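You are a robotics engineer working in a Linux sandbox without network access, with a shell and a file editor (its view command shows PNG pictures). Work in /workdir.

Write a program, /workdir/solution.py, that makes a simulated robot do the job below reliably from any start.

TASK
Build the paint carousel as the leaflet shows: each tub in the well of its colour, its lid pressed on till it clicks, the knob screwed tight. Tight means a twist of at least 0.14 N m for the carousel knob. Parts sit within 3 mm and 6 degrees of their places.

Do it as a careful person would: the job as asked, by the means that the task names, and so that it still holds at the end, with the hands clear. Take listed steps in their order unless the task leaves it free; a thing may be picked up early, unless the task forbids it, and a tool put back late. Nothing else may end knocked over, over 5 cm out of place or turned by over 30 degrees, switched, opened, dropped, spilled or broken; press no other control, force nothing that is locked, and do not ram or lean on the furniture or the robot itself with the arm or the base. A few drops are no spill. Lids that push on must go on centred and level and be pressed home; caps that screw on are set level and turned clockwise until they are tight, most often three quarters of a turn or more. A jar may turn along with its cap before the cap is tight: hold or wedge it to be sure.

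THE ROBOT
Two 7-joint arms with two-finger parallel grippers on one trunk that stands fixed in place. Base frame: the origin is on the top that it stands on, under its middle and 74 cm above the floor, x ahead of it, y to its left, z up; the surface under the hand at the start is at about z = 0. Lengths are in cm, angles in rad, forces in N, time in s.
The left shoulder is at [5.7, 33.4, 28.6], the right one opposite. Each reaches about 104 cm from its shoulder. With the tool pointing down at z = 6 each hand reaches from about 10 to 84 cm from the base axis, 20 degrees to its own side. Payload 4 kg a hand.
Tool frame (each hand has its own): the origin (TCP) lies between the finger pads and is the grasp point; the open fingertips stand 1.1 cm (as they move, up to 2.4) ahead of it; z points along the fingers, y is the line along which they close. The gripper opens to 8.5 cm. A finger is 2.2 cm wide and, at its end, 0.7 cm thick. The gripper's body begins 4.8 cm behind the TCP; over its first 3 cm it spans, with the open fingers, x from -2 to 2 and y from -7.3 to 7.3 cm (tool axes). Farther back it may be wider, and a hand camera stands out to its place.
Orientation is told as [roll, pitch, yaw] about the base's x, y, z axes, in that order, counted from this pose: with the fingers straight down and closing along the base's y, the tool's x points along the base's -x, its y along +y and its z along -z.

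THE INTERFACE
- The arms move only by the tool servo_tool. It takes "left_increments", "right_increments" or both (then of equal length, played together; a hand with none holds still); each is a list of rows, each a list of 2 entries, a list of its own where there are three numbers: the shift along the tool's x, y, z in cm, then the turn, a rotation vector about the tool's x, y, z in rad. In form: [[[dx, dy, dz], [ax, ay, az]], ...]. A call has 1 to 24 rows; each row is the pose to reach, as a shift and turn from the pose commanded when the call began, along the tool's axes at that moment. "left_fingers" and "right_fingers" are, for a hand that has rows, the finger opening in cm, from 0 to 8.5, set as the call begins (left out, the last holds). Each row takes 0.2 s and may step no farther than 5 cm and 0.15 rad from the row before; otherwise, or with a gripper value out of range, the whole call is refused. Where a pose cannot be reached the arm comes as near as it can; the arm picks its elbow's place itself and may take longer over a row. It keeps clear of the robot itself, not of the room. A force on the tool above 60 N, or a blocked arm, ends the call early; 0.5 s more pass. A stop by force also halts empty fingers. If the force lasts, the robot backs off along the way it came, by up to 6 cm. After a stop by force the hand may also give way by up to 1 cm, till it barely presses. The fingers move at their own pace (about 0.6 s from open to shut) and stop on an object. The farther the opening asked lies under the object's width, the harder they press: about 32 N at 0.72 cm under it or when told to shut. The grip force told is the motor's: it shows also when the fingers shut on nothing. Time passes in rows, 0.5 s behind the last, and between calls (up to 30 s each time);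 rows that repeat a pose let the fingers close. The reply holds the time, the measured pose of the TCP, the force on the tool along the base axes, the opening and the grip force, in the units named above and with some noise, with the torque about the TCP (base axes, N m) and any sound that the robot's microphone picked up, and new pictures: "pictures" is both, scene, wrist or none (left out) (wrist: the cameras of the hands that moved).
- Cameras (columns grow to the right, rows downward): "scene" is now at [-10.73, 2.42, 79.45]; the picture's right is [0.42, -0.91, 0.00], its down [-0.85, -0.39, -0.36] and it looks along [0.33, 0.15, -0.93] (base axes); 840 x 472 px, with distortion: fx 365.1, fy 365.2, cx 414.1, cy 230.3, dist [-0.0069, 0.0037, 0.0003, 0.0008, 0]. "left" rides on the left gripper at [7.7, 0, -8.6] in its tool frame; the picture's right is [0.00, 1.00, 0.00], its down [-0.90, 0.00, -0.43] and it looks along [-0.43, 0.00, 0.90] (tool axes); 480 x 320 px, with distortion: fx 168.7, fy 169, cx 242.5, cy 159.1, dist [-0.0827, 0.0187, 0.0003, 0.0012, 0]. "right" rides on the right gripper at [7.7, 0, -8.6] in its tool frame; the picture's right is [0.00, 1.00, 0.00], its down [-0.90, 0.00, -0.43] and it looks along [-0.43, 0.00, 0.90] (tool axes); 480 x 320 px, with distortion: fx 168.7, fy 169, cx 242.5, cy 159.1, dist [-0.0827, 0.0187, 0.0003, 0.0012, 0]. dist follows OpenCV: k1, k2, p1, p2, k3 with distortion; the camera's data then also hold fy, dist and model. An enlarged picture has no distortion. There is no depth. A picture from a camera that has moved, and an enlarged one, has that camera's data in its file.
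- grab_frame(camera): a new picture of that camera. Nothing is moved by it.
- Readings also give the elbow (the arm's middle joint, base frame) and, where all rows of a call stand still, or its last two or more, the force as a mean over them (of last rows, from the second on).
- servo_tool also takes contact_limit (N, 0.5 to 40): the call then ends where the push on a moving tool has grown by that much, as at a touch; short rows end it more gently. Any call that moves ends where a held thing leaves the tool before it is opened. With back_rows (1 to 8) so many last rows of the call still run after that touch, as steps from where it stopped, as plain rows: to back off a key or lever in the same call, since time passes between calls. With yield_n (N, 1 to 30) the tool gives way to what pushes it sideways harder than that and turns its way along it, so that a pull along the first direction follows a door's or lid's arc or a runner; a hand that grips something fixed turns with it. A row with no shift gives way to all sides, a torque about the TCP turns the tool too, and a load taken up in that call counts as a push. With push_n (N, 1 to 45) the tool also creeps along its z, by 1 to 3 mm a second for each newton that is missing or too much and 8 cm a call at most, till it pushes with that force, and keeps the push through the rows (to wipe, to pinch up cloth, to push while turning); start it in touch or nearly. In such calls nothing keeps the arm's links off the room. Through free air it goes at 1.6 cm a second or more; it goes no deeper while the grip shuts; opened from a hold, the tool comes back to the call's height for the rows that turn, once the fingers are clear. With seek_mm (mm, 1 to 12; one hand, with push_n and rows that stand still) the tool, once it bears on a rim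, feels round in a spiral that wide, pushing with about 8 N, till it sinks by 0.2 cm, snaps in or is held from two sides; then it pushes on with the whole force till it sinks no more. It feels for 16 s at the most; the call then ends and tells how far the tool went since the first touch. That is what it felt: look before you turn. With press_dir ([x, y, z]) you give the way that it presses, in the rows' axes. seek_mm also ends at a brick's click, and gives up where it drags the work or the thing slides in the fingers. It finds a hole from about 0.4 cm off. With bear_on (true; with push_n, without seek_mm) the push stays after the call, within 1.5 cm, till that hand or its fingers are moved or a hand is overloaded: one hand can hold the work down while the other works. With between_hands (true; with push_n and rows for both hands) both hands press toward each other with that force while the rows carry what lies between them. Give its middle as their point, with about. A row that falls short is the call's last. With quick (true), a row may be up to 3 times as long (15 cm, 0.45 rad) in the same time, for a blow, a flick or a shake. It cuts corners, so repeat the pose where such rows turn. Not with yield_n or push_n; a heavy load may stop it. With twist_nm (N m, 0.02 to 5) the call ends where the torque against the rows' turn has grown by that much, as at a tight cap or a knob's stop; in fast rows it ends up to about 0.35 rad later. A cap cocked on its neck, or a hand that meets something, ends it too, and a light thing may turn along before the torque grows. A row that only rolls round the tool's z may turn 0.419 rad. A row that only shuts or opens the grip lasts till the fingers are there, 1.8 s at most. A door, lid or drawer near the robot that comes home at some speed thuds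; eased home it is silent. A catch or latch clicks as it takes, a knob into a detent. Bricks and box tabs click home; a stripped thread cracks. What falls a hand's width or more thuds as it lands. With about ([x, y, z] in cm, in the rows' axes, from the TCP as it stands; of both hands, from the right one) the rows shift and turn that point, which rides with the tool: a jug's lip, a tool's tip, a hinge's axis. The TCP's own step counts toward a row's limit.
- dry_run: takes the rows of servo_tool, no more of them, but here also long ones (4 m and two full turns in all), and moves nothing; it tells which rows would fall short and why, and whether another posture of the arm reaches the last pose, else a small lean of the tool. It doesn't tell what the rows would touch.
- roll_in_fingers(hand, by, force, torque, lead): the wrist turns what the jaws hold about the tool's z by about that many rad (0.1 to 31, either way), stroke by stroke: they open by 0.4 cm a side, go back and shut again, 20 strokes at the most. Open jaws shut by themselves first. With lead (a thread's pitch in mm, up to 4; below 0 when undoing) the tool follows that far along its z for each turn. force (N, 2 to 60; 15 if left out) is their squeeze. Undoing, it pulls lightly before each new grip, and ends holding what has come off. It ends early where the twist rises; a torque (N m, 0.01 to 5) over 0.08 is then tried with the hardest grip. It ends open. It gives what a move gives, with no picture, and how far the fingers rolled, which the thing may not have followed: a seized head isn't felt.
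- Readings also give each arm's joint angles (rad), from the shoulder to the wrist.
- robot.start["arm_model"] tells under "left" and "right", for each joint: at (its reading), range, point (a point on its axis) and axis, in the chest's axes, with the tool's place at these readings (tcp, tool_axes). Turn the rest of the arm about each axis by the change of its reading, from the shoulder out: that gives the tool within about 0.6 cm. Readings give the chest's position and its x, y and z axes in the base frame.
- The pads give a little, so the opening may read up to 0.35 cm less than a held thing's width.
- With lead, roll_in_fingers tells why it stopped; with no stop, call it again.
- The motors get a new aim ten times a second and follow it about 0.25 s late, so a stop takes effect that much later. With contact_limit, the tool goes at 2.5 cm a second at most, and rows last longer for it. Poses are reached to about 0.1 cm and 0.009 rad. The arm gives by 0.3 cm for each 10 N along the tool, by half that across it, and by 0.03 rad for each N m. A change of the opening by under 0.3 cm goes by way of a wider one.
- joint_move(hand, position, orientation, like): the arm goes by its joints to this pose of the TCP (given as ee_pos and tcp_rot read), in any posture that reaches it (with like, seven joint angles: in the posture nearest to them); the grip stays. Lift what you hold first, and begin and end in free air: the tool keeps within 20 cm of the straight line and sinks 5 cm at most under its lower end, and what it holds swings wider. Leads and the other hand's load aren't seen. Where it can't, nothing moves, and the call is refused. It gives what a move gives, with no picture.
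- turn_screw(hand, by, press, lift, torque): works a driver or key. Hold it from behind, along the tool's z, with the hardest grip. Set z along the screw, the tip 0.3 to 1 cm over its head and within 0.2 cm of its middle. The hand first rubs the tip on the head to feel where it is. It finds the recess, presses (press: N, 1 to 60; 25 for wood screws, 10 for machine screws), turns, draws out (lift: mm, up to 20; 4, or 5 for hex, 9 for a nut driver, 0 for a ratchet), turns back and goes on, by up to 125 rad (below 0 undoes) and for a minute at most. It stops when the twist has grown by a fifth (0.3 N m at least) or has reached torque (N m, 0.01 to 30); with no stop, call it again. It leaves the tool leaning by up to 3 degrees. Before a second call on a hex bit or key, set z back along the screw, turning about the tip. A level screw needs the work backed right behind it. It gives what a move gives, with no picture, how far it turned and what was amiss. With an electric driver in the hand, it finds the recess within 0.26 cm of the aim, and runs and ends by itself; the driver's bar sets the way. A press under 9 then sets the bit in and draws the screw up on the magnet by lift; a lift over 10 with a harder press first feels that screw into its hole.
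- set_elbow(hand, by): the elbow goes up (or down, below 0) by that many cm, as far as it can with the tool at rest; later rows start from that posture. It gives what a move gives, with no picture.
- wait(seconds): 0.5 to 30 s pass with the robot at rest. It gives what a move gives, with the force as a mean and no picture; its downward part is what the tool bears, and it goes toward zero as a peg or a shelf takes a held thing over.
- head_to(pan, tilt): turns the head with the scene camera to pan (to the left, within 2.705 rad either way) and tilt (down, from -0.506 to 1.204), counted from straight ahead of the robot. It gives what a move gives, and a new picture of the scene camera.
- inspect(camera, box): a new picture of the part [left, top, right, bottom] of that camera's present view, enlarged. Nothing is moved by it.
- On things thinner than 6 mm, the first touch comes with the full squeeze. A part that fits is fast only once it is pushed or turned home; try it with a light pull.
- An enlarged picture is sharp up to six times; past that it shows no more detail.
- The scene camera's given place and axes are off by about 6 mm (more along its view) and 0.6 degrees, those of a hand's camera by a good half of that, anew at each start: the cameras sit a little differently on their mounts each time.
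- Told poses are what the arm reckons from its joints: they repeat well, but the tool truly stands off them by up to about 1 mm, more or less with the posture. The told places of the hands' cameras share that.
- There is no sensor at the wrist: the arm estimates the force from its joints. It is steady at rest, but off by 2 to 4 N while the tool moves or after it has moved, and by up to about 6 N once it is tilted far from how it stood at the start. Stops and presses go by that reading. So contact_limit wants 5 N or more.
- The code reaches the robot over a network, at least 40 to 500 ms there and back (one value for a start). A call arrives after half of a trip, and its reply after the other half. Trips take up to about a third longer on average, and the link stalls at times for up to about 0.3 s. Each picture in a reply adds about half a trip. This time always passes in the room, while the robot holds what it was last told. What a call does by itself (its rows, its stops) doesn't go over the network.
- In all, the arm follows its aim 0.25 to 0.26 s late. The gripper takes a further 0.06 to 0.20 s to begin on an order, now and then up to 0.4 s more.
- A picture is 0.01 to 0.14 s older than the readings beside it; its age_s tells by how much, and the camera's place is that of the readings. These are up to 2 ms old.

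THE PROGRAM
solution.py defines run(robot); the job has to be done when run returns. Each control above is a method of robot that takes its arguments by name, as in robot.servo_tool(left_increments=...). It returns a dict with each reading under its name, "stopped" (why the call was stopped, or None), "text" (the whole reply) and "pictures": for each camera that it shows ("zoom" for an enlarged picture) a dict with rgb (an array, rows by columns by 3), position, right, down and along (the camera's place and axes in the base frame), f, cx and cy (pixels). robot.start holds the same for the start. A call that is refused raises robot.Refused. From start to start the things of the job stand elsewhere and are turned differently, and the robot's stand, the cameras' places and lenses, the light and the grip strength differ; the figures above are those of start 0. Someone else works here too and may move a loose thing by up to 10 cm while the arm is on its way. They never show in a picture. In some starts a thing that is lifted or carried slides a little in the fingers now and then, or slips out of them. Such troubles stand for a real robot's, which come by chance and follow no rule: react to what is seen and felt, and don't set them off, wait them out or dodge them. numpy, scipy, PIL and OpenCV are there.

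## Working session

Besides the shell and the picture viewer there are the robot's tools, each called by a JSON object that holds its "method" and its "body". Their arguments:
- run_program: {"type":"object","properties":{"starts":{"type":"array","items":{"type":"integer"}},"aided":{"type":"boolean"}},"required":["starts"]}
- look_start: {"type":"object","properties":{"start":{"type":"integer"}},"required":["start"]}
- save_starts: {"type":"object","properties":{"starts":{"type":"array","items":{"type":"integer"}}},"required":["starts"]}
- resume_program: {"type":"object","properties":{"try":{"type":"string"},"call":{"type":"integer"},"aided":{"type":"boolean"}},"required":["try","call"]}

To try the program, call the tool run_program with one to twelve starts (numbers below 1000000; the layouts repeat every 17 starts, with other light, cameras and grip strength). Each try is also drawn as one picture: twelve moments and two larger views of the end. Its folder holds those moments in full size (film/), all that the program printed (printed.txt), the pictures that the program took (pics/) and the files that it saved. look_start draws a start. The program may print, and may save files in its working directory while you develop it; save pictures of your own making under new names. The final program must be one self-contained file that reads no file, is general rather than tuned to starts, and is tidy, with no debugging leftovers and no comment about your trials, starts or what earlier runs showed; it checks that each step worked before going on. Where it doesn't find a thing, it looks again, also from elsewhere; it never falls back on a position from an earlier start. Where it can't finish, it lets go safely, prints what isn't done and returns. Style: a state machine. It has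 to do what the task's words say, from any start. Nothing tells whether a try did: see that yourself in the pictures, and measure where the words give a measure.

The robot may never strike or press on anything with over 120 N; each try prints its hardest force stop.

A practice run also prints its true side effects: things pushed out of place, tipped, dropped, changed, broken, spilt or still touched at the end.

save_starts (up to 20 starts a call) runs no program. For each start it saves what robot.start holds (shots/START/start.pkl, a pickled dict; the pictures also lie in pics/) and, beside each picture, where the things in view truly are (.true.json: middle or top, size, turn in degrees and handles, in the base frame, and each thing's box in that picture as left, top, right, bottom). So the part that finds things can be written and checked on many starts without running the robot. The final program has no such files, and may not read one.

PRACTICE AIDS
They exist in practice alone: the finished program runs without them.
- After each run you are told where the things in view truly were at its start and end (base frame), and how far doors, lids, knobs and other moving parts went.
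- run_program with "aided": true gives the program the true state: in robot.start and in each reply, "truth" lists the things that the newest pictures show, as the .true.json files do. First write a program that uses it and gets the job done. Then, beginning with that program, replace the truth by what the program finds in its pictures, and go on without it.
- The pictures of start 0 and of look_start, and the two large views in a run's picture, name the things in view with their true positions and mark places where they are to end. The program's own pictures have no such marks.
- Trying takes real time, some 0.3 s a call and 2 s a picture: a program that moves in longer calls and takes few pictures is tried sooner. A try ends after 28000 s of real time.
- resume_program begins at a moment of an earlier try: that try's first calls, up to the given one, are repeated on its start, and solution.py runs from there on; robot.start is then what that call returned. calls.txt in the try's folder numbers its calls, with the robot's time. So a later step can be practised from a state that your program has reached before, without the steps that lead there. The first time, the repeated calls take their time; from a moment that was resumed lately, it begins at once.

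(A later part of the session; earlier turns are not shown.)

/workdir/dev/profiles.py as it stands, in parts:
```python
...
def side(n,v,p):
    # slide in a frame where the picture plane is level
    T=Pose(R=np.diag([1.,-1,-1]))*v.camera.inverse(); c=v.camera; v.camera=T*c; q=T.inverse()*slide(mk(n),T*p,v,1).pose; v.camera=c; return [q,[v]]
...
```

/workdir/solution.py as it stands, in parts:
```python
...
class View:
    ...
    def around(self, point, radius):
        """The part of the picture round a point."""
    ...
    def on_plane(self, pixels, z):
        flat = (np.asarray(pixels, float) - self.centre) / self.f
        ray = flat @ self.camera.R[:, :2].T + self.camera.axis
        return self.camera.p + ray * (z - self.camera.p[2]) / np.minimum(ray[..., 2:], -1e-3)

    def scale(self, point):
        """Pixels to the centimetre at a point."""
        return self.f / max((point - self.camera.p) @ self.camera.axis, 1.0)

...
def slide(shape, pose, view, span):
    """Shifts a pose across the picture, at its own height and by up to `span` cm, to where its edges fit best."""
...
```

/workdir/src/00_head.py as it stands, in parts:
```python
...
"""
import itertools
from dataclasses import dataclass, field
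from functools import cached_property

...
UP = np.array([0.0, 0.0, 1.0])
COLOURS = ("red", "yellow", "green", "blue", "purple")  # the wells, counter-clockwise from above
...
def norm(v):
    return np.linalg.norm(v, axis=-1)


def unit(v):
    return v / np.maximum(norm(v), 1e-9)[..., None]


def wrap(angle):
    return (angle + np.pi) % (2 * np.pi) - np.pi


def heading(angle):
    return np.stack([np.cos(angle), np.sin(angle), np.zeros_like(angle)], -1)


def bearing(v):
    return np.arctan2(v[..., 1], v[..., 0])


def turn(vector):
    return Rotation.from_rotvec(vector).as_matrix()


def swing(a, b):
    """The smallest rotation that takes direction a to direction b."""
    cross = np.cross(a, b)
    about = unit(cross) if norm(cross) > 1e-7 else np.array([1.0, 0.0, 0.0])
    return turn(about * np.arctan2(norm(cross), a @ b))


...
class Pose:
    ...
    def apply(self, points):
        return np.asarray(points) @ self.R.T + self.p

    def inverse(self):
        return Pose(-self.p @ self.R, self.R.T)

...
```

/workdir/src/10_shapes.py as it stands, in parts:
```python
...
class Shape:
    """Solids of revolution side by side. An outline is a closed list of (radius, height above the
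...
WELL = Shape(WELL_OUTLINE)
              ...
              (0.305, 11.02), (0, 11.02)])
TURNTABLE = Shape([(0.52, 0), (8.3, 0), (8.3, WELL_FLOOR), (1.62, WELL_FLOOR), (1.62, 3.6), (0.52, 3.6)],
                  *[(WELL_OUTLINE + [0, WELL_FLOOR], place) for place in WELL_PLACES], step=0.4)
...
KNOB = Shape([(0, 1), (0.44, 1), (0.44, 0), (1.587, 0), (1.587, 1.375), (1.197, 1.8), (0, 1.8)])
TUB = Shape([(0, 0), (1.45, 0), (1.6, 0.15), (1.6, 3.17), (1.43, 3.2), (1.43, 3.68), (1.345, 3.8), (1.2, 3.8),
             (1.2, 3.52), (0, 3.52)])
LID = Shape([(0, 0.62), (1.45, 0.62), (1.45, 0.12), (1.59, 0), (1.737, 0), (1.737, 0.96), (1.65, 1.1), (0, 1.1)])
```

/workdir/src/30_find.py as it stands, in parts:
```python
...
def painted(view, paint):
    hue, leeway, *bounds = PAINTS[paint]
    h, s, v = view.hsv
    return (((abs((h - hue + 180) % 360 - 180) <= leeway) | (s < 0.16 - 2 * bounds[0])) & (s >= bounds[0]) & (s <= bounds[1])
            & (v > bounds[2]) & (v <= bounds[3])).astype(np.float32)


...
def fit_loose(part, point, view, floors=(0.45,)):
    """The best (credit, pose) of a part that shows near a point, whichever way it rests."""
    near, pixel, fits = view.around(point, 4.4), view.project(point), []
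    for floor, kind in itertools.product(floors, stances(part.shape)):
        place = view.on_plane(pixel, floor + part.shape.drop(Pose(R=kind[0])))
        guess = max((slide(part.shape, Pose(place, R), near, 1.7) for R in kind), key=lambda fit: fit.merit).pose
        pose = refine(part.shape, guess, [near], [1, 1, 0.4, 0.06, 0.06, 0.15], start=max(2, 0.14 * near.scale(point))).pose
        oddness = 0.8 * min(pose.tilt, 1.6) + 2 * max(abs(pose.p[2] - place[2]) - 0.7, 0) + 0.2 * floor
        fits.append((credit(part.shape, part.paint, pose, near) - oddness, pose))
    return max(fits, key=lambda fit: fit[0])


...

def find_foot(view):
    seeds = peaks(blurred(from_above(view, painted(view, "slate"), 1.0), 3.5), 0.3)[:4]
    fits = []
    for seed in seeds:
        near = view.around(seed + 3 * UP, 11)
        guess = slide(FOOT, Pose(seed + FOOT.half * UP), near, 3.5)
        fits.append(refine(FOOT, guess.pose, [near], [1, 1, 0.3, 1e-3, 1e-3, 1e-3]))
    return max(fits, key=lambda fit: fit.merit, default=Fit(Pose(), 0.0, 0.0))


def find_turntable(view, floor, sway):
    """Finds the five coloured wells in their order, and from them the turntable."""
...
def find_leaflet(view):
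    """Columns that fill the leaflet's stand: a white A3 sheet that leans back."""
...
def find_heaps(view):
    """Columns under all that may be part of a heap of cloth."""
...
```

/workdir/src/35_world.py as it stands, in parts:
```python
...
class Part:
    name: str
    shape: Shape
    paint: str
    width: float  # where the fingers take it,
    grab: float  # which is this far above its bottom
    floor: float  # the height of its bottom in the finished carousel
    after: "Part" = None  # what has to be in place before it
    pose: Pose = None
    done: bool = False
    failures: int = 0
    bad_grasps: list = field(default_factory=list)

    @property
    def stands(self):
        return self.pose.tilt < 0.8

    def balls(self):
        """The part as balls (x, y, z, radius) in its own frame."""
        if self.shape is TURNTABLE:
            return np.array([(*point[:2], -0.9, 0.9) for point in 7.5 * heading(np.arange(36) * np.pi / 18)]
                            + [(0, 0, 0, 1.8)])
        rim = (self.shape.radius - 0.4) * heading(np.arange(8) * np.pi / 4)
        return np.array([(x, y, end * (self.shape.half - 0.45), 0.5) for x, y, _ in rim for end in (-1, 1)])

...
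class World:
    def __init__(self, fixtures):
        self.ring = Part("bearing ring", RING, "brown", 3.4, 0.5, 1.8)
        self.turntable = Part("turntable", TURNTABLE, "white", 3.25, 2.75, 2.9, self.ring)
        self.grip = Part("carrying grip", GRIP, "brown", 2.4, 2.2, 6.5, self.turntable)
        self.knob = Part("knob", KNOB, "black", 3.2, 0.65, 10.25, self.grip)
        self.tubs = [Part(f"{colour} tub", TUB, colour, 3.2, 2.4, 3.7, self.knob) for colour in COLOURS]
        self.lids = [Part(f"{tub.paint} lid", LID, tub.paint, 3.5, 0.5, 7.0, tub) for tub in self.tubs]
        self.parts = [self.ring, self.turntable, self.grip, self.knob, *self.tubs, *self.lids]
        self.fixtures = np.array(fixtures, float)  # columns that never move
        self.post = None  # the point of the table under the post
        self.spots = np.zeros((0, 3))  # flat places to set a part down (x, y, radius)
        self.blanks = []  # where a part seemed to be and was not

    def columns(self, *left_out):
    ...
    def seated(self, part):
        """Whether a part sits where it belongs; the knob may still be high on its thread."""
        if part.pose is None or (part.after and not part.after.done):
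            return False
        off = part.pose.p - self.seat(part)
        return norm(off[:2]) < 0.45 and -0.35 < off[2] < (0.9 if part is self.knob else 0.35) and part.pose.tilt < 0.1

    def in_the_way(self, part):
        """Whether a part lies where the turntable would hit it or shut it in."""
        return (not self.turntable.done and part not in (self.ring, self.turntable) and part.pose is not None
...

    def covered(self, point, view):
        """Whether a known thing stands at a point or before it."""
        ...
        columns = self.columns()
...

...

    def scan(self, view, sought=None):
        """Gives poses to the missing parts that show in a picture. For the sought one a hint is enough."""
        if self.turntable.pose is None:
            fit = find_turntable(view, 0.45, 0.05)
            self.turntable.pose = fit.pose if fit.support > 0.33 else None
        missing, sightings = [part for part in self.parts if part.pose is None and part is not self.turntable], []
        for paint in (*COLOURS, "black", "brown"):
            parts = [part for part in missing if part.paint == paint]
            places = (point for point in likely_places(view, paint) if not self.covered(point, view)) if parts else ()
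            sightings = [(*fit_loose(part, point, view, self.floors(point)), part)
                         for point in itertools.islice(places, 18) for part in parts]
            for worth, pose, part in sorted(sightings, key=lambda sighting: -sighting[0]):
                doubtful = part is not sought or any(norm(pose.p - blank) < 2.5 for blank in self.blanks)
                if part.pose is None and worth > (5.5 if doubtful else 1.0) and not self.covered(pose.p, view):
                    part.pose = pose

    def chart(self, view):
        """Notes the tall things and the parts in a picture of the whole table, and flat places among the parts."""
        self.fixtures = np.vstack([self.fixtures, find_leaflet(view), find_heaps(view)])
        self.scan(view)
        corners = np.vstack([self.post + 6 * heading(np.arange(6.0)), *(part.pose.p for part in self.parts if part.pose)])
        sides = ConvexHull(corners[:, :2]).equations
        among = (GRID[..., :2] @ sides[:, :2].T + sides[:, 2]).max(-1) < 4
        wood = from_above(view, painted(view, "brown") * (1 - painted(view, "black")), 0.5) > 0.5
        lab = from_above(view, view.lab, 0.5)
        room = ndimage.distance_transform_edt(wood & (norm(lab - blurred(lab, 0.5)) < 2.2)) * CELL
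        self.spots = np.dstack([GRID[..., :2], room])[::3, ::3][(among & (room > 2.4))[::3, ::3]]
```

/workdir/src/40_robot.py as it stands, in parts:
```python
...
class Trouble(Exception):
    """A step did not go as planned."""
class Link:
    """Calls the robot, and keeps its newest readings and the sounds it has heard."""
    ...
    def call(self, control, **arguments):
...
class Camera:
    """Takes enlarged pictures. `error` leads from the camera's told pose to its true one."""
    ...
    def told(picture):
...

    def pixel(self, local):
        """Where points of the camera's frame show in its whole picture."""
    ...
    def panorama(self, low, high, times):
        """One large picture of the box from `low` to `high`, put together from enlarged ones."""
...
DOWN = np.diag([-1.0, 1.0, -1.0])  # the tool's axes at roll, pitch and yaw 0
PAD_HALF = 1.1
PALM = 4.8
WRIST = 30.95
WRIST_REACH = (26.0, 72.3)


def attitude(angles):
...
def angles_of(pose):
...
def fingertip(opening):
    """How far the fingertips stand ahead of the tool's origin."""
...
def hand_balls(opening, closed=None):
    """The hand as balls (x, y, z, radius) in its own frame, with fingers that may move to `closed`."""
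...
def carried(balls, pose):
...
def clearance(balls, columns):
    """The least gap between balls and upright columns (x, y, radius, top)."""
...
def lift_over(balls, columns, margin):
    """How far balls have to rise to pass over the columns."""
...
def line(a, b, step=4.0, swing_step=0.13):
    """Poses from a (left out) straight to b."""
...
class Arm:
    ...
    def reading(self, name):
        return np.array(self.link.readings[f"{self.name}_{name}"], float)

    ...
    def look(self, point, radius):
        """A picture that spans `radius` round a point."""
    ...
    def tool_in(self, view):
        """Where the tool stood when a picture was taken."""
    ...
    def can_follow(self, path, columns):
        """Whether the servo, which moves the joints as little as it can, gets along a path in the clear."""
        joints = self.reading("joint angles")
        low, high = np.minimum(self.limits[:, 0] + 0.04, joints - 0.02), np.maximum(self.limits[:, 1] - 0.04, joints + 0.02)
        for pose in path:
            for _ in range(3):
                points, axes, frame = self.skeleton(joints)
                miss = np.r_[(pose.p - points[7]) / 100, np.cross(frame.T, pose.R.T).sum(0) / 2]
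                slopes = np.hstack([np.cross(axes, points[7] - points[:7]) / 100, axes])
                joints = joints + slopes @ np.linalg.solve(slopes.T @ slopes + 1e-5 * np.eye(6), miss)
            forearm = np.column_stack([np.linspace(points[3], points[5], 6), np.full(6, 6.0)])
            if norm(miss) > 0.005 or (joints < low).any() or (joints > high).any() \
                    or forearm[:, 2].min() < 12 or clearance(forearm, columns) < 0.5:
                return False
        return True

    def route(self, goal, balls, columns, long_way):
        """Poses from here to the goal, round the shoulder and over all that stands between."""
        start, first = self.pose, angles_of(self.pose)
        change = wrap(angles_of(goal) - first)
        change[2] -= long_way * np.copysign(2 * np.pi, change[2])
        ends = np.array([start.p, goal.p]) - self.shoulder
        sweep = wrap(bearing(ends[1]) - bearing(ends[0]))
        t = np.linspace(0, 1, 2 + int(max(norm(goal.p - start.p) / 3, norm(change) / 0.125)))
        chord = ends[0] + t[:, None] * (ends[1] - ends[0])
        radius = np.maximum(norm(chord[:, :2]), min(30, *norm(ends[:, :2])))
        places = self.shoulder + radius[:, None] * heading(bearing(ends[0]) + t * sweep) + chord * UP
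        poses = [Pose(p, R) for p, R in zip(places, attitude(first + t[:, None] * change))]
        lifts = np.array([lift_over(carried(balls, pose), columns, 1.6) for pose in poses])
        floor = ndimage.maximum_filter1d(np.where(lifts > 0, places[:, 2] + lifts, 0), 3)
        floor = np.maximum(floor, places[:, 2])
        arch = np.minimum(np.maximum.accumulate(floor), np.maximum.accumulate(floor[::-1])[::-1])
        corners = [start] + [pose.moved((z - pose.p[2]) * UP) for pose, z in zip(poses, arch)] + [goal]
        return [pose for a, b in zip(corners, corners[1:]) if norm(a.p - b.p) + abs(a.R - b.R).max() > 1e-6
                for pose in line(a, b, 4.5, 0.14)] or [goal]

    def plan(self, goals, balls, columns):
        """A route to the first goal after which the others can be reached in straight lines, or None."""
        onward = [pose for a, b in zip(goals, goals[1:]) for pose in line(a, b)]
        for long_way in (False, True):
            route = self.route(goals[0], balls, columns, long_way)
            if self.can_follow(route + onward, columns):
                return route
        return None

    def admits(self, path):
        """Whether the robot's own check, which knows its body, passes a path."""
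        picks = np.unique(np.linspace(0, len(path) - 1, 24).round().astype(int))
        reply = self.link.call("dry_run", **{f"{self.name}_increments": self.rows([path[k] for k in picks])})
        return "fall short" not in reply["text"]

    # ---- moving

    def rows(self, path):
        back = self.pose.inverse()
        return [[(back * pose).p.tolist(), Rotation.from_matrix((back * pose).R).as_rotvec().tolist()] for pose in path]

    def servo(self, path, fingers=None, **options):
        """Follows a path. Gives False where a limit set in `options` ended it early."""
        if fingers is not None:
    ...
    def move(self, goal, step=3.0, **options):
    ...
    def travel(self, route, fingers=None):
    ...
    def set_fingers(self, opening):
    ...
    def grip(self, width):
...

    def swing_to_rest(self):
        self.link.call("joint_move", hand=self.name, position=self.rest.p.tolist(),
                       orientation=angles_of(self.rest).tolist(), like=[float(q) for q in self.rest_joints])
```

```bash
cd /workdir && python - <<'EOF'
p='/workdir/src/35_world.py'; s=open(p).read()
s=s.replace('''    def __init__(self, fixtures):''','''    def __init__(self, body):''')
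s=s.replace('''        self.fixtures = np.array(fixtures, float)  # columns that never move
''','''        self.body = self.fixtures = np.array(body, float)  # as columns: the robot's stand, and all that is no part
''')
s=s.replace('''    def chart(self, view):
        """Notes the tall things and the parts in a picture of the whole table, and flat places among the parts."""
        self.fixtures = np.vstack([self.fixtures, find_leaflet(view), find_heaps(view)])
        self.scan(view)
''','''    def note_fixtures(self, view):
        self.fixtures = np.vstack([self.body, find_leaflet(view), find_heaps(view)])

    def note_spots(self, view):
''')
s=s.replace('''    done: bool = False
''','''    fast: bool = False  # screwed tight or clicked on
    done: bool = False
''')
s=s.replace('''            for worth, pose, part in sorted(sightings, key=lambda sighting: -sighting[0]):
                doubtful = part is not sought or any(norm(pose.p - blank) < 2.5 for blank in self.blanks)
                if part.pose is None and worth > (5.5 if doubtful else 1.0) and not self.covered(pose.p, view):
                    part.pose = pose
''','''            for worth, pose, part in sorted(sightings, key=lambda sighting: -sighting[0]):
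                doubts = [part is not sought, len(self.floors(pose.p)) > 1, *(norm(pose.p - at) < 2.5 for at in part.blanks)]
                if part.pose is None and worth > 1 + 4.5 * sum(doubts) and not self.covered(pose.p, view):
                    part.pose = pose
''').replace('''        self.blanks = []  # where a part seemed to be and was not
''','').replace('''    bad_grasps: list = field(default_factory=list)
''','''    blanks: list = field(default_factory=list)  # where it seemed to be and was not
    tried: list = field(default_factory=list)  # the grasps that failed
''').replace('''        missing, sightings = [part for part in self.parts if part.pose is None and part is not self.turntable], []
''','''        missing = [part for part in self.parts if part.pose is None]
''')
s=s.replace('''    def scan(self''','''    def locate(self, view):
        """Finds the carousel in a picture. Gives how far any of it is from where it was thought to be, or None."""
        table = self.turntable
        fit = find_turntable(view, table.floor, 0.015) if table.done else find_foot(view, 0.05)
        if fit.support < 0.27 or fit.length < 15:
            return None
        before = [self.seat(part) for part in (self.tubs if table.done else [self.ring])]
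        self.post, table.pose = fit.pose.p * [1, 1, 0], fit.pose if table.done else table.pose
        for part in self.parts:
            if part.done and part is not table:
                part.pose = Pose(self.seat(part))
        return max(norm(self.seat(part) - at) for part, at in zip(self.tubs if table.done else [self.ring], before))

    def scan(self''')
open(p,'w').write(s)

p='/workdir/src/30_find.py'; s=open(p).read()
s=s.replace('def find_foot(view):','def find_foot(view, sway):').replace('[1, 1, 0.3, 1e-3, 1e-3, 1e-3]','[1, 1, sway, 1e-3, 1e-3, 1e-3]').replace(' + 0.2 * floor','')
open(p,'w').write(s)

p='/workdir/src/10_shapes.py'; s=open(p).read()
a=s.index('FOOT = '); b=s.index('TURNTABLE = ')
s=s[:a]+'''SHOULDER = 10.05  # where the post narrows to its threaded stud
STUD_OUTLINE = np.array([(0.49, 0), (0.39, 0.1), (0.39, 0.88), (0.305, 0.97), (0, 0.97)])
STUD = Shape([(0, 0), *STUD_OUTLINE], step=0.08)
FOOT = Shape([(0, 0), (6.5, 0), (6.5, 0.74), (4, 1.35), (0.49, 1.8), *(STUD_OUTLINE + [0, SHOULDER])])
PITCH = 0.125
'''+s[b:]
open(p,'w').write(s)

p='/workdir/src/40_robot.py'; s=open(p).read()
s=s.replace('''        lifts = np.array([lift_over(carried(balls, pose), columns, 1.6) for pose in poses])
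''','''        low = np.vstack([columns[columns[:, 3] < 30], UNSEEN])
        lifts = np.array([lift_over(carried(balls, pose), low, 1.6) for pose in poses])
''').replace('''            if self.can_follow(route + onward, columns):
''','''            swept = np.vstack([carried(balls, pose) for pose in route[1:] + goals[:1]])
            if clearance(swept, columns[columns[:, 3] >= 30]) > -0.1 and self.can_follow(route + onward, columns):
''').replace('''WRIST_REACH = (26.0, 72.3)
''','''WRIST_REACH = (26.0, 72.3)
UNSEEN = (0, 0, 200, 4.0)  # a column for the small parts that may stand anywhere
''').replace("clearance(forearm, columns) < 0.5","clearance(forearm, columns[columns[:, 3] < 30]) < 0.5")
a=s.index('    def swing_to_rest')
s=s[:a]+'''    def park(self, columns):
        """Takes the empty hand up over all things, and the arm aside into its plainest posture."""
        if self.resting:
            return
        away = (self.pose.p - self.shoulder) * [1, 1, 0]
        high = Pose(self.shoulder + np.clip(norm(away), 24, 52) * unit(away) + 9 * UP, attitude(angles_of(self.pose) * UP))
        self.servo(self.route(high, hand_balls(self.reading("opening")), columns, False))
        self.link.call("joint_move", hand=self.name, position=self.rest.p.tolist(),
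                       orientation=angles_of(self.rest).tolist(), like=[float(q) for q in self.rest_joints])


'''
open(p,'w').write(s)
p='/workdir/src/00_head.py'; s=open(p).read()
s=s.replace('from functools','from enum import Enum\nfrom functools')
open(p,'w').write(s)
EOF
cat > src/50_job.py <<'EOF'
# ---------------------------------------------------------------- the hands at work

YAWS = np.arange(24) * np.pi / 12
LEANS = (0, 0.12, -0.12, 0.26, -0.26, 0.4, -0.4, 0.52, -0.52, 0.78)  # above zero the hand's camera is uppermost
ROOM = 1.3  # how much wider than a part the fingers open


def grasps(part):
    """Ways to take a part, as (cost, tool pose). The tool leans from the part's axis about the closing line."""
    shape, pose, tip = part.shape, part.pose, fingertip(part.width)
    middle = pose.apply((part.grab - shape.half) * UP) if part.stands else pose.p
    corners = [(x * PAD_HALF, y * (part.width / 2 + 1.2), tip) for x in (-1, 1) for y in (-1, 1)]
    leans = LEANS[:5] if shape is TURNTABLE else LEANS if part.stands else (1.05, 0.9, 2.62)
    for lean, yaw in itertools.product(leans, YAWS):
        R = pose.R @ attitude([0, lean, yaw + bearing(pose.R[2])])
        pad = [-0.65 * np.clip(2 * R[2, 0], -1, 1) * (lean != 0 and shape.half < 1), 0, tip - min(0.8, 0.68 * part.grab)]
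        tool = Pose(middle - R @ pad, R)
        short = max(0.0, pose.p[2] - shape.drop(pose) + 0.14 - tool.apply(corners)[:, 2].min())
        if R[2, 2] < -0.45 and R[2, 0] > -0.6 and short < 0.25:
            repeats = sum(max(0.0, abs(R[:, 1] @ other.R[:, 1]) - 0.6) for other in part.tried)
            cost = 3 * abs(lean) + 2 * (abs(lean) > 0.2) + 5 * short + 2 * abs(R[2, 1]) + 6 * repeats
            yield cost, tool.moved(short / R[2, 2] * tool.axis)


def ledges(part, view):
    """Rates a grasp by the edges, such as a board's, that its fingertips would reach across."""
    pixels, angle, weight = view.edges
    points = view.on_plane(pixels, 0.9)
    normals = np.cross(unit(view.on_plane(pixels + heading(angle + np.pi / 2)[:, :2], 0.9) - points), UP)
    offsets = (points - part.pose.p) * [1, 1, 0]
    distance = abs((offsets * normals).sum(1))
    weight = weight * (abs(norm(offsets) - part.shape.radius - 2) < 1.3) * (distance > part.shape.radius - 0.4)

    def rate(tool):
        span = abs(normals @ tool.R[:, :2]) @ [PAD_HALF, (part.width + ROOM) / 2 + 0.8]
        low = tool.apply([0, 0, fingertip(part.width)])[2] < 1.0
        return low * min(3.0, weight @ np.clip(span + 0.2 - distance, 0, 0.4) / view.scale(part.pose.p))

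    return rate


class Hands:
    """Both arms. One works at a time, and the other waits aside."""

    def __init__(self, link):
        self.arms = [Arm(link, "left"), Arm(link, "right")]
        self.world = World([(*arm.shoulder[:2], 6.5, 36) for arm in self.arms] + [(0, 0, 4.8, 8), (0, 0, 3.0, 70)])
        self.arm = self.arms[0]
        self.held, self.hold = None, None  # the part in the fingers, and its pose in the tool's frame

    def park(self, but=None):
        for arm in sorted(self.arms, key=lambda arm: -arm.pose.p[2]):
            if arm is not but:
                arm.park(self.world.columns())

    def go(self, options, arms=None, opening=None, target=None):
        """Options are (cost, poses). Takes a hand to the first pose of the cheapest option whose poses are all
        in reach and clear of all things but the target, and gives these poses."""
        options, arms = list(options), arms or [self.arm]
        width = opening or float(self.arm.reading("opening"))
        hand = hand_balls(target.width + ROOM, target.width) if target else hand_balls(width)
        load = np.vstack([hand, carried(self.held.balls(), self.hold)]) if self.held else hand
        columns, rated = self.world.columns(self.held, target), []
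        for (cost, poses), arm in itertools.product(options, arms):
            strain = max(arm.strain(pose) for pose in poses)
            gap = clearance(np.vstack([carried(hand, pose) for pose in poses]), columns) if strain < 0 else -1
            if gap > -0.1:
                effort = 0.15 * abs(wrap(angles_of(poses[0]) - angles_of(arm.pose))[2]) + 0.5 * (arm is not self.arm)
                rated.append((cost + 2 * max(1.5 - gap, 0)**2 + 0.15 * max(strain + 4, 0) + effort, arm, poses))
        for fresh in (False, True):
            if fresh and not self.held:
                self.park()
            for _, arm, poses in sorted(rated, key=lambda option: option[0])[:70]:
                route = arm.plan(poses, load, self.world.columns(self.held))
                if route:
                    self.park(but=arm)
                    if arm.admits(route, poses[1:]):
                        self.arm = arm
                        arm.travel(route, opening)
                        return poses
        raise Trouble("no clear way leads there")

    def go_over(self, point, offset, arms=None, opening=None, yaw=None):
        """Takes a hand to where it has a point at an offset in its own frame."""
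        turns = [(lean, angle, attitude([0, lean, angle])) for lean in LEANS for angle in YAWS]
        self.go([(6 * abs(lean) + (0 if yaw is None else 2 * abs(wrap(angle - yaw))), [Pose(point - R @ offset, R)])
                 for lean, angle, R in turns], arms, opening)

    def tool_for(self, middle, axis=UP, spin=0.0):
        """The tool's pose that puts the held part's middle and axis there, turned by `spin` from how it is now."""
        now = self.arm.pose * self.hold
        return Pose(middle, turn(spin * UP) @ swing(now.axis, axis) @ now.R) * self.hold.inverse()

    @property
    def bottom(self):
        """The height of the held part's lowest point."""
        pose = self.arm.pose * self.hold
        return pose.p[2] - self.held.shape.half if pose.tilt < 0.1 else pose.p[2] - self.held.shape.drop(pose)

    def take(self, part):
        if not self.arm.grip(part.width):
            self.arm.set_fingers(part.width + ROOM)
            raise Trouble("the fingers did not get it")
        hold = self.arm.pose.inverse() * part.pose
        self.held = part
        self.hold = Pose(hold.p * [1, 0, 1], swing(hold.axis, unit(hold.axis * [1, 0, 1])) @ hold.R)

    def measure_hold(self):
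        """Looks how the part sits in the fingers by now."""
        shape, arm = self.held.shape, self.arm
        view = arm.look((arm.pose * self.hold).p, min(shape.radius, 3) + 1.7)
        tool, fits = arm.tool_in(view), []
        for tip in (0, -0.25, 0.25):
            guess = slide(shape, tool * Pose(self.hold.p, turn([0, tip, 0]) @ self.hold.R), view, 1.0).pose
            fits.append(refine(shape, guess, [view], [0.3, 0.1, 0.15, 0.01, 0.1, 0.05], tool.R, start=7))
        fit = max(fits, key=lambda fit: fit.merit)
        if fit.support < 0.3:
            raise Trouble("it does not show between the fingers")
        self.hold = tool.inverse() * fit.pose

    def lower(self, middle, step, axis=UP):
        """Lowers the held part toward a place till it touches something."""
        return not self.arm.move(self.tool_for(middle, axis), step, contact_limit=7)

    def let_go(self):
        part, self.held = self.held, None
        part.pose = self.arm.pose * self.hold
        self.arm.set_fingers(part.width + ROOM)
        self.arm.move(self.arm.pose.moved(-3.5 * self.arm.pose.axis), 1.0)

    def rise(self):
        """Straight up, till the fingers and what they hold are clear."""
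        pose, post = self.arm.pose, self.world.post
        height = 9 if post is None or norm((pose.p - post)[:2]) > 12 else 17.5
        if pose.p[2] < height:
            self.arm.move(pose.moved((height - pose.p[2]) * UP), 1.2)


# ---------------------------------------------------------------- the job

State = Enum("State", "SURVEY CALIBRATE CHART CHOOSE SEARCH APPROACH GRASP SET_DOWN CARRY MOUNT CHECK SCREW PRESS "
                      "REVIEW RECOVER FINISH END")
PATIENCE = 12  # failures with one part before it is given up


class Job:
    """Each state is a method that gives the next state. Trouble in any of them leads to RECOVER."""

    def __init__(self, robot):
        self.link = Link(robot)
        self.hands, self.head = Hands(self.link), Camera(self.link, "scene")
        self.world = self.hands.world
        self.part = self.world.ring  # the part in work
        self.view = None  # the last close picture of it
        self.aim = None  # where its middle goes, as measured from close by
        self.reviews = 0

    @property
    def arm(self):
        return self.hands.arm

    def run(self):
        state = State.SURVEY
        while state is not State.END:
            try:
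                state = getattr(self, state.name.lower())()
            except Trouble as trouble:
                print(f"{state.name.lower()}, {self.part.name}: {trouble}")
                state = State.RECOVER

    # ---- looking about

    def overview(self):
        self.hands.park()
        self.link.call("head_to", pan=0, tilt=1.08)
        back = Camera.told(self.link.readings["pictures"]["scene"]).inverse()
        corners = self.head.pixel(back.apply([[0, -70, 0], [0, 70, 0], [100, 0, 0]]))
        return self.head.panorama(corners.min(0), corners.max(0), 3.0)

    def wide_views(self):
        """Pictures of the table: round the hand, from the head, then from the hands, first where the head is blind."""
        near = [] if self.arm.resting else [self.arm.pose.p * [1, 1, 0]]
        left, right = (arm.shoulder * [1, 1.55, 0] + [16, 0, 0] for arm in self.hands.arms)
        grid = [np.array([x, y, 0.0]) for x in (35, 58, 78) for y in (0, 28, -28, 55, -55) if np.hypot(x, y) < 84]
        places = [(point, 20, None) for point in near] + [None] + [(point, 26, None) for point in (left, np.array([14.0, 0, 0]), right)]
        places += [(point, 26, yaw) for point in near + [left] for yaw in (0, 2.1, -2.1)] + [(point, 28, None) for point in grid]
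        for place in places:
            if place is None:
                yield self.overview()
                continue
            try:
                self.hands.go_over(place[0], [2, 0, place[1]], self.hands.arms, 8.5, place[2])
            except Trouble:
                continue
            yield self.arm.camera.panorama([20, 0], self.arm.camera.size - [20, 120], 2.4)

    def survey(self):
        view = self.overview()
        self.world.note_fixtures(view)
        for view in itertools.chain([view], self.wide_views()):
            if self.world.locate(view) is not None:
                return State.CALIBRATE
        print("the carousel's foot is nowhere to be seen")
        return State.FINISH

    def calibrate(self):
        """Finds how each hand's camera really sits, from pictures of the foot taken from several poses."""
        for arm in self.hands.arms:
            self.hands.go_over(self.world.post, [2, 0, 27], [arm], 8.5)
            views = [arm.look(self.world.post, 17)]
            if self.world.locate(views[0]) is None:
                raise Trouble("the foot is not where it was")
            yaw, foot = angles_of(arm.pose)[2], Pose(self.world.post + FOOT.half * UP)
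            for offset, spin in (([0, 0, 19], 0.8), ([6, 0, 15.5], 0), ([0, 0, 15.5], -0.8)):
                self.hands.go_over(self.world.post, offset, yaw=yaw + spin)
                views.append(arm.look(self.world.post + 3 * UP, 10))
            fit = refine(FOOT, foot, views, [1, 1, 1e-4, 1e-5, 1e-5, 1e-5], start=14,
                         camera_spread=[0.3, 0.3, 0.5, 0.008, 0.008, 0.008])
            if min(refine(FOOT, fit.pose, [view], [1e-3] * 6, start=1).support for view in views) < 0.45:
                raise Trouble("the pictures of the foot disagree")
            arm.camera.error, self.world.post = arm.camera.error * fit.camera_error, fit.pose.p * [1, 1, 0]
        return State.CHART

    def chart(self):
        view = self.overview()
        shift = self.world.post + FOOT.half * UP - find_foot(view, 0.5).pose.p
        if norm(shift) < 4:
            error = Pose(shift @ view.camera.R)
            self.head.error, view.camera = self.head.error * error, view.camera * error
        self.world.note_fixtures(view)
        self.world.scan(view)
        self.world.note_spots(view)
        return State.CHOOSE

    def choose(self):
        left = [part for part in self.world.parts if not part.done and part.failures < PATIENCE]
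        ready = [part for part in left if part.after is None or part.after.done]
        if not ready:
            return State.REVIEW
        missing = [part for part in left if part.pose is None]
        self.part = (missing + [part for part in left if self.world.ring.done and self.world.in_the_way(part)] + ready)[0]
        return State.SEARCH if missing else State.APPROACH

    def search(self):
        for view in self.wide_views():
            self.world.scan(view, self.part)
            if self.part.pose:
                return State.CHOOSE
        self.part.failures += PATIENCE // 2
        raise Trouble("it is nowhere to be seen")

    def examine(self):
        """Looks closely at where the part is thought to be, and corrects its pose."""
        part, world, point = self.part, self.world, self.part.pose.p
        floor = point[2] - part.shape.drop(part.pose)
        self.view = self.arm.look(point, part.shape.radius + 3)
        if part is world.turntable:
            fit = find_turntable(self.view, floor, 0.05)
            seen, pose = part if fit.support > 0.33 and fit.length > 100 else None, fit.pose
        else:
            floors = (floor, *(other for other in world.floors(point) if abs(other - floor) > 1))
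            patch = self.view.around(point, 1.2)
            rivals = [other for other in world.parts if other is part or (
                not other.done and other is not world.turntable and not world.seated(part)
                and painted(patch, other.paint).mean() > 0.2)]
            worth, pose, seen = max(((*fit_loose(other, point, self.view, floors), other) for other in rivals),
                                    key=lambda sighting: sighting[0] + 2 * (sighting[2] is part))
            seen = seen if worth > 3 else None
        if seen:
            seen.pose = pose
        if seen is not part:
            part.pose = None
            part.blanks.append(point)
            raise Trouble("it is not where it seemed to be")

    # ---- fetching

    def approach(self):
        part, point = self.part, self.part.pose.p
        places = [Pose(place + 2 * UP, DOWN) for place in (point, self.world.post + 8 * UP)]
        strains = [sum(max(arm.strain(place) + 4, 0) for place in places) + 1.5 * (arm is not self.arm) for arm in self.hands.arms]
        arm = self.hands.arms[(np.argmin(strains) + (part.failures % 3 == 2)) % 2]
        self.hands.go_over(point, [0, 0, 10], [arm], part.width + ROOM)
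        return State.CHECK if self.world.seated(part) else self.examine() or State.GRASP

    def grasp(self):
        part, hands = self.part, self.hands
        ledge, back = ledges(part, self.view), 1.2 + (part.shape.height - part.grab + 0.7 if part.stands else 2.6)
        above, tool = hands.go([(cost + ledge(tool), [tool.moved(-back * tool.axis), tool]) for cost, tool in grasps(part)],
                               hands.arms, part.width + ROOM, part)
        view, planned = self.arm.look(part.pose.p, min(part.shape.radius, 4) + 1.8), part.pose
        part.pose = refine(part.shape, planned, [self.view, view], [0.3, 0.3, 0.3, 0.1, 0.1, 0.1], start=9).pose
        if refine(part.shape, part.pose, [view], [0.03] * 6, start=2).support < 0.3:
            raise Trouble("it has moved")
        tool = Pose(part.pose.p, swing(planned.axis, part.pose.axis)) * tool.moved(-planned.p)
        part.tried.append(tool)
        self.arm.move(tool.moved((0.6 - back) * tool.axis))
        for _ in range(2):
            if self.arm.move(tool, 0.3, contact_limit=7):
                break
        if norm(self.arm.pose.p - tool.p) > 0.3:
            raise Trouble("the fingers met something")
        hands.take(part)
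        self.arm.move(self.arm.pose.moved(3 * UP), 0.6)
        part.tried.clear()
        part.blanks.clear()
        self.link.sounds.clear()
        return State.CARRY if self.may_mount() else State.SET_DOWN

    def may_mount(self):
        part, lean = self.part, np.pi - self.hands.hold.tilt
        limit = {self.world.knob: 0.06, self.world.turntable: 0.35}.get(part, 0.2)
        return ((part.after is None or part.after.done) and part.failures < PATIENCE and lean < limit
                and self.arm.strain(Pose(self.world.seat(part) + 3 * UP, DOWN)) < 0)

    def set_down(self):
        """Stands the part on a free spot; one that was upside down is laid on its side first."""
        part, hands, world = self.part, self.hands, self.world
        with contextlib.suppress(Trouble):
            hands.measure_hold()
        now, columns = self.arm.pose * hands.hold, world.columns(part)
        axis = UP if hands.hold.tilt > 1.8 else (self.arm.pose.R @ turn([0, hands.hold.tilt, 0]))[:, 0]
        drop = part.shape.drop(Pose(R=swing(UP, axis)))
        spots = []
        for x, y, room in [*world.spots, (*part.pose.p[:2], 0)]:
            middle = np.array([x, y, drop])
            gap = min(clearance(np.array([[x, y, 0, part.shape.radius]]), columns), norm(middle - world.post) - 13)
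            strain = sum(np.clip(arm.strain(Pose(middle, DOWN)) + 6, 0, 8) for arm in (*hands.arms, self.arm))
            spots.append((max(5 - gap, 0)**2 / 3 + max(3.5 - room, 0) + 0.3 * strain + 0.04 * norm(middle - now.p), gap, middle))
        spots = sorted((spot for spot in spots if spot[1] > 0.2), key=lambda spot: spot[0])[:60:4]
        tools = [(cost, hands.tool_for(middle, axis, spin)) for cost, _, middle in spots for spin in YAWS]
        _, tool = hands.go([(cost, [tool.moved(2 * UP), tool]) for cost, tool in tools], target=part)
        for _ in range(3):
            self.arm.move(tool.moved(-0.4 * UP), 0.15, contact_limit=7)
            if hands.bottom < 1.2:
                hands.let_go()
                return State.CHOOSE
        world.spots = world.spots[norm(world.spots[:, :2] - (tool * hands.hold).p[:2]) > 5]
        raise Trouble("something is in the way there")

    # ---- building

    def carry(self):
        """Brings the part to the carousel, and sights its place from straight above."""
        part, hands, world = self.part, self.hands, self.world
        seat, options = world.seat(part), []
        over = np.r_[seat[:2], FOOT.height + 2.4 + part.shape.half]
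        for spin in YAWS:
            high, low = hands.tool_for(over, spin=spin), hands.tool_for(seat + self.shortfall() * UP, spin=spin)
            aside = high.moved(-max(self.arm.mount.p[0], part.shape.radius + 2.3) * unit(high.R[:, 0] * [1, 1, 0]))
            if part is world.knob:
                options += [(-0.4 * count, [aside, high, *(hands.tool_for(seat, spin=spin - 0.7 * k) for k in range(count))])
                            for count in (4, 6, 8)]
            else:
                options.append((0, [aside, high, low]))
        self.first_turn = 0.7 * (len(hands.go(options, target=part)) - 3)
        view = self.arm.look(world.post + 3 * UP, 15)
        view.screens = [(part.shape, self.arm.pose * hands.hold)]
        moved = world.locate(view)
        if moved is None:
            raise Trouble("the carousel is not where it was")
        if moved > 1.0:
            raise Trouble("the carousel has moved")
        shape, top = {TUB: (WELL, part.floor + WELL.height), LID: (TUB, 7.5)}.get(part.shape, (STUD, FOOT.height))
        target = Pose(np.r_[world.seat(part)[:2], top - shape.half])
        view = self.arm.look(target.p, shape.radius + 1.2)
        fit = refine(shape, slide(shape, target, view, 0.3).pose, [view], [0.1, 0.1, 0.03, 0.01, 0.01, 0.01])
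        if fit.support < 0.25:
            raise Trouble("its place does not show")
        self.aim, self.entry = np.r_[fit.pose.apply(shape.half * UP)[:2], seat[2]], top - part.floor
        self.arm.move(hands.tool_for(np.r_[self.aim[:2], over[2]]))
        hands.measure_hold()
        if not self.may_mount():
            raise Trouble("it has turned in the fingers")
        return State.MOUNT

    def shortfall(self):
        """How far over its seat the held part is when the palm has come down to the post."""
        if self.part.paint in COLOURS:
            return 0.0
        return max(0.0, FOOT.height + 0.35 - PALM - self.hands.hold.p[2] - self.world.seat(self.part)[2])

    def mount(self):
        """Lowers the part into its place; where it catches on an edge, tries again a little to the side."""
        part, hands = self.part, self.hands
        rest = {KNOB: self.entry, LID: 0.05}.get(part.shape, self.shortfall())
        passed = max(rest, self.entry - 1.5)
        nudges = [np.zeros(3), *(0.035 * np.sqrt(k + 1) * heading(2.4 * k) for k in range(14))]
        self.arm.move(hands.tool_for(self.aim + (self.entry + 0.8) * UP), 1.5)
        height = self.entry + 0.35
        for nudge in nudges:
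            self.arm.move(hands.tool_for(self.aim + nudge + height * UP))
            hands.lower(self.aim + nudge + (passed - 0.45) * UP, 0.1)
            height = hands.bottom - part.floor
            if height < passed + 0.2:
                break
            height += 0.45
        else:
            raise Trouble("it does not go in")
        if passed > rest:
            here = np.r_[(self.arm.pose * hands.hold).p[:2], self.aim[2]]
            for _ in range(4):
                if not hands.lower(here + (rest + 0.1) * UP, 0.35):
                    break
        if part is self.world.knob:
            here = (self.arm.pose * hands.hold).p
            spins = np.linspace(0, -self.first_turn, int(self.first_turn / 0.13))
            if not self.arm.servo([hands.tool_for(here, spin=spin) for spin in spins], push_n=8, twist_nm=0.3):
                print("knob: twist")
        hands.let_go()
        return State.CHECK

    def check(self):
        part = self.part
        self.hands.rise()
        part.pose = Pose(self.world.seat(part) + 0.5 * (part is self.world.knob and not part.fast) * UP, part.pose.R)
        self.examine()
        if not self.world.seated(part):
            raise Trouble("it does not sit in its place")
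        if not part.fast and part.shape in (KNOB, LID):
            return State.SCREW if part.shape is KNOB else State.PRESS
        part.done = True
        return State.CHOOSE

    def screw(self):
        part, arm = self.part, self.arm
        middle = part.pose.p
        for _ in range(5):
            place = middle + (fingertip(part.width) - part.shape.half + 0.2) * UP
            tools = [Pose(place, attitude([0, 0, yaw])) for yaw in YAWS]
            if norm(arm.pose.p - place) > 2:
                self.hands.go([(0, [tool.moved(2.5 * UP), tool]) for tool in tools], None, part.width + ROOM, part)
            for _ in range(2):
                arm.move(Pose(place, attitude(angles_of(arm.pose) * UP)), 0.5)
            reply = self.link.call("roll_in_fingers", hand=arm.name, by=4 * np.pi, force=30, torque=0.25, lead=10 * PITCH)
            middle = np.r_[middle[:2], max(middle[2] - PITCH * reply["fingers rolled"] / (2 * np.pi), self.world.seat(part)[2])]
            if reply["stopped"]:
                break
        part.fast = True
        return State.CHECK

    def press(self):
        part, arm = self.part, self.arm
        top = part.pose.apply(part.shape.half * UP) + fingertip(0) * UP
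        tools = [Pose(top, attitude([0, 0, yaw])) for yaw in YAWS]
        arm.set_fingers(0)
        _, tool = self.hands.go([(0, [tool.moved(1.2 * UP), tool]) for tool in tools], target=part)
        arm.move(tool.moved(-0.5 * UP), 0.15, contact_limit=6)
        for force in (20, 32):
            arm.servo([arm.pose] * 8, push_n=force)
            part.fast = any("snap" in sound or "click" in sound for sound in self.link.sounds)
            if part.fast:
                return State.CHECK
        raise Trouble("it did not click")

    # ---- ending

    def review(self):
        return State.FINISH

    def recover(self):
        part, hands = self.part, self.hands
        part.failures += 1
        with contextlib.suppress(Trouble):
            hands.rise()
        if hands.held and not self.arm.gripping:
            pose, hands.held = self.arm.pose * hands.hold, None
            at_seat = part.after is None or part.after.done and norm((pose.p - self.world.seat(part))[:2]) < 1
            part.pose = Pose(np.r_[pose.p[:2], (part.floor if at_seat else 0.45) + part.shape.half], pose.R)
        if hands.held:
            if part.failures > PATIENCE + 3:
                return State.FINISH
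            return State.CARRY if self.may_mount() and part.failures % 3 else State.SET_DOWN
        if len(self.world.spots) == 0:
            return State.SURVEY if part.failures < 5 else State.FINISH
        return State.CHOOSE

    def finish(self):
        with contextlib.suppress(Trouble):
            if self.hands.held:
                self.arm.move(self.arm.pose.moved(-self.hands.bottom * UP), 0.3, contact_limit=7)
                self.hands.let_go()
        with contextlib.suppress(Trouble):
            self.hands.rise()
            self.hands.park()
        left = [part.name for part in self.world.parts if not part.done]
        print("Not done: " + ", ".join(left) if left else "The carousel is built.")
        return State.END


def run(robot):
    Job(robot).run()
EOF
sed -i 's/^import itertools/import contextlib\nimport itertools/' src/00_head.py
python - <<'EOF'
p='/workdir/src/40_robot.py'; s=open(p).read()
a=s.index('    def admits'); b=s.index('    # ---- moving')
s=s[:a]+'''    def admits(self, route, onward):
        """Whether the robot's own check, which knows its body, passes a route and the poses after it."""
        picks = np.unique(np.linspace(0, len(route) - 1, 24 - len(onward)).round().astype(int))
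        try:
            reply = self.link.call("dry_run", **{f"{self.name}_increments": self.rows([route[k] for k in picks] + onward)})
        except Trouble:
            return False
        return "fall short" not in reply["text"]

'''+s[b:]
open(p,'w').write(s)
EOF
cat > dev/hook.py <<'EOF'


# ======== development hook (not part of the final program)
import pickle, time, traceback
np.set_printoptions(precision=2, suppress=True, linewidth=200)
_LOG = open('log.txt', 'w', buffering=1); _J = {}; _N = [0]; _T = {}
def _log(*a): print(f"[{_J['job'].link.readings['time']:.0f}]" if _J else '', *a, file=_LOG)
def _tn(p): return {'turntable':'carousel turntable','knob':'carousel knob'}.get(p.name,p.name.replace(' tub',' paint tub').replace(' lid',' tub lid'))
def _ps(p): return None if p is None else f"{p.p} t{np.degrees(p.tilt):.1f}"
def _keep(tag, v):
    _N[0] += 1; j = _J['job']
    pickle.dump(dict(jpg=cv2.imencode('.png', v.rgb)[1], f=v.f, centre=v.centre, p=v.camera.p, R=v.camera.R, part=j.part.name,
                     pose=j.part.pose and (j.part.pose.p, j.part.pose.R), tool=(j.arm.pose.p, j.arm.pose.R), post=j.world.post,
                     hold=j.hands.hold and (j.hands.hold.p, j.hands.hold.R), truth=dict(_T)), open(f"v{_N[0]:03d}_{_J.get('state')}_{tag}.pkl", 'wb'))
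def _wrap(cls, name, after):
    f = getattr(cls, name)
    def g(self, *a, **k):
        r = f(self, *a, **k); after(self, r, *a, **k); return r
    setattr(cls, name, g)
_wrap(Arm, 'look', lambda s, r, *a: _keep('look', r))
_wrap(Camera, 'panorama', lambda s, r, *a: _keep('pan', r))
def _called(s, r, control, **k):
    for t in r.get('truth') or []:
        if 'centre' in t: _T[t['name']] = (t['centre'], t.get('tilt'), t.get('yaw'))
    h = 'left' if 'left_increments' in k or k.get('hand') == 'left' else 'right'
    if r.get('stopped') or 'heard' in r['text'] or control == 'roll_in_fingers' or 'push_n' in k or 'twist_nm' in k:
        _log('      call', control[:5], {a: b for a, b in k.items() if 'incr' not in a}, str(r.get('stopped'))[:60], 'HEARD ' + str(r.get('heard')) if 'heard' in r['text'] else '',
             r.get(h + '_ee_pos'), 'F', r.get(h + '_wrist_force'), 'T', r.get(h + '_wrist_torque'), r.get('fingers rolled', ''))
    if control == 'dry_run' and 'fall short' in r['text']: _log('      dry', r['text'][:160].replace('\n', ' '))
_wrap(Link, 'call', _called)
_wrap(Hands, 'go', lambda s, r, *a, **k: _log('    at', s.arm.name, s.arm.pose.p, angles_of(s.arm.pose), 'q', s.arm.reading('joint angles').round(1)))
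_wrap(Hands, 'take', lambda s, r, *a: _log('    took', _ps(s.hold), s.arm.reading('opening'), s.arm.reading('grasp_force')))
_wrap(Hands, 'measure_hold', lambda s, r: _log(f'    hold v{_N[0]}', _ps(s.hold), s.hold.axis))
_wrap(World, 'locate', lambda s, r, v: _log(f'    locate v{_N[0]}', r and round(r, 2), s.post))
_wrap(World, 'scan', lambda s, r, *a: _log(f'    scan v{_N[0]} missing', [p.name for p in s.parts if p.pose is None]))
_fl = fit_loose
def fit_loose(part, *a):
    r = _fl(part, *a)
    if _J.get('state') not in ('chart', 'search') and r[0] > -3: _log(f'    fit v{_N[0]}', part.name, round(r[0], 1), _ps(r[1]), 'true', _T.get(_tn(part)))
    return r
_rf = refine
def refine(shape, pose, views, spread, *a, **k):
    r = _rf(shape, pose, views, spread, *a, **k)
    if _J.get('state') in ('grasp', 'carry', 'calibrate', 'review') or shape is TURNTABLE: _J.setdefault('sup', []).append(round(float(r.support), 2))
    return r
def _state(name):
    f = getattr(Job, name)
    def g(self):
        _J.update(job=self, state=name, sup=[]); _log(name.upper(), self.part.name, _ps(self.part.pose) if name in ('approach', 'screw', 'press') else self.aim if name == 'mount' else '')
        try:
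            return f(self)
        except Trouble as t:
            _log('  !!! TROUBLE', name, self.part.name, t, self.arm.pose.p); raise
        except Exception:
            _log(traceback.format_exc()); raise
        finally:
            if _J['sup']: _log('    supports', _J['sup'])
    setattr(Job, name, g)
for _s in State:
    if _s is not State.END and _s is not State.CHOOSE: _state(_s.name.lower())
EOF
cat > mk.sh <<'EOF'
#!/bin/bash
cd /workdir; cat src/*.py > solution.py; [ "$1" = final ] || cat dev/hook.py $1 >> solution.py; python -m py_compile solution.py && wc -l solution.py
EOF
chmod +x mk.sh; ./mk.sh; python -m pyflakes solution.py 2>/dev/null | head; df -h /workdir | tail -1
```

```text
1506 solution.py
/dev/vda        252G  1.7G   80G   3% /
```

{"method": "run_program", "body": {"starts": [17], "aided": true}}

```text
start 17: the program crashed; ended at 0 s after 3 calls; force stops 0; side effects: none; picture: runs/012_start17/film.png
truly, at the start (base frame, cm): carousel foot middle [34.0, 20.0, 5.5], turned -90.0 degrees; bearing ring middle [21.6, 31.9, 1.2], turned 152.0 degrees; carousel turntable middle [35.7, 42.5, 2.7], turned -90.0 degrees; red paint tub middle [27.6, -10.0, 2.8], turned 98.0 degrees; yellow paint tub middle [28.2, -0.5, 2.8], turned 116.0 degrees; green paint tub middle [18.8, 14.0, 1.9], turned 149.0 degrees; blue paint tub middle [15.9, -6.9, 1.9], turned 156.0 degrees; purple paint tub middle [13.6, 21.6, 1.9], turned 163.0 degrees; carrying grip middle [43.4, 26.9, 1.8], turned 179.0 degrees; red tub lid middle [21.6, 4.9, 1.5], turned -91.0 degrees; yellow tub lid middle [52.9, -14.3, 0.6], turned -160.0 degrees; green tub lid middle [11.0, 2.1, 0.6], turned -14.0 degrees; blue tub lid middle [48.8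, -6.7, 0.6], turned -114.0 degrees; purple tub lid middle [40.1, 9.6, 0.6], turned -84.0 degrees; carousel knob middle [21.5, 60.4, 0.9], turned -110.0 degrees; carousel leaflet middle [56.5, 20.0, 13.3], turned -90.0 degrees
truly, at the end (base frame, cm): carousel foot middle [34.0, 20.0, 5.5], turned -90.0 degrees; bearing ring middle [21.6, 31.9, 1.2], turned 152.0 degrees; carousel turntable middle [35.7, 42.5, 2.7], turned -90.0 degrees; red paint tub middle [27.6, -10.0, 2.8], turned 98.0 degrees; yellow paint tub middle [28.2, -0.5, 2.8], turned 116.0 degrees; green paint tub middle [18.8, 14.0, 1.9], turned 149.0 degrees; blue paint tub middle [15.9, -6.9, 1.9], turned 156.0 degrees; purple paint tub middle [13.6, 21.6, 1.9], turned 163.0 degrees; carrying grip middle [43.4, 26.9, 1.8], turned 179.0 degrees; red tub lid middle [21.6, 4.9, 1.5], turned -91.0 degrees; yellow tub lid middle [52.9, -14.3, 0.6], turned -160.0 degrees; green tub lid middle [11.0, 2.1, 0.6], turned -14.0 degrees; blue tub lid middle [48.8, -6.7, 0.6], turned -114.0 degrees; purple tub lid middle [40.1, 9.6, 0.6], turned -84.0 degrees; carousel knob middle [21.5, 60.4, 0.9], turned -110.0 degrees; carousel leaflet middle [56.5, 20.0, 13.3], turned -90.0 degrees
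Traceback (most recent call last):
  File "solution.py", line 1446, in run
    Job(robot).run()
    ~~~~~~~~~~~~~~^^
  File "solution.py", line 1120, in run
    state = getattr(self, state.name.lower())()
  File "solution.py", line 1497, in g
    return f(self)
  File "solution.py", line 1152, in survey
    view = self.overview()
  File "solution.py", line 1128, in overview
    self.hands.park()
    ~~~~~~~~~~~~~~~^^
  File "solution.py", line 1008, in park
    arm.park(self.world.columns())
    ~~~~~~~~^^^^^^^^^^^^^^^^^^^^^^
  File "solution.py", line 950, in park
    self.servo(self.route(high, hand_balls(self.reading("opening")), columns, False))
                                ~~~~~~~~~~^^^^^^^^^^^^^^^^^^^^^^^^^
  File "solution.py", line 756, in hand_balls
    for width, side in itertools.product({opening, opening if closed is None else closed}, (-1, 1)):
                                         ^^^^^^^^^^^^^^^^^^^^^^^^^^^^^^^^^^^^^^^^^^^^^^^^
TypeError: unhashable type: 'numpy.ndarray'
```

```bash
cd /workdir && sed -i 's/return np.array(self.link.readings\[f"{self.name}_{name}"\], float)/return np.float64(self.link.readings[f"{self.name}_{name}"])/' src/40_robot.py && sed -i 's/opening or float(self.arm.reading("opening"))/opening or self.arm.reading("opening")/' src/50_job.py && ./mk.sh
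```

```text
1506 solution.py
```

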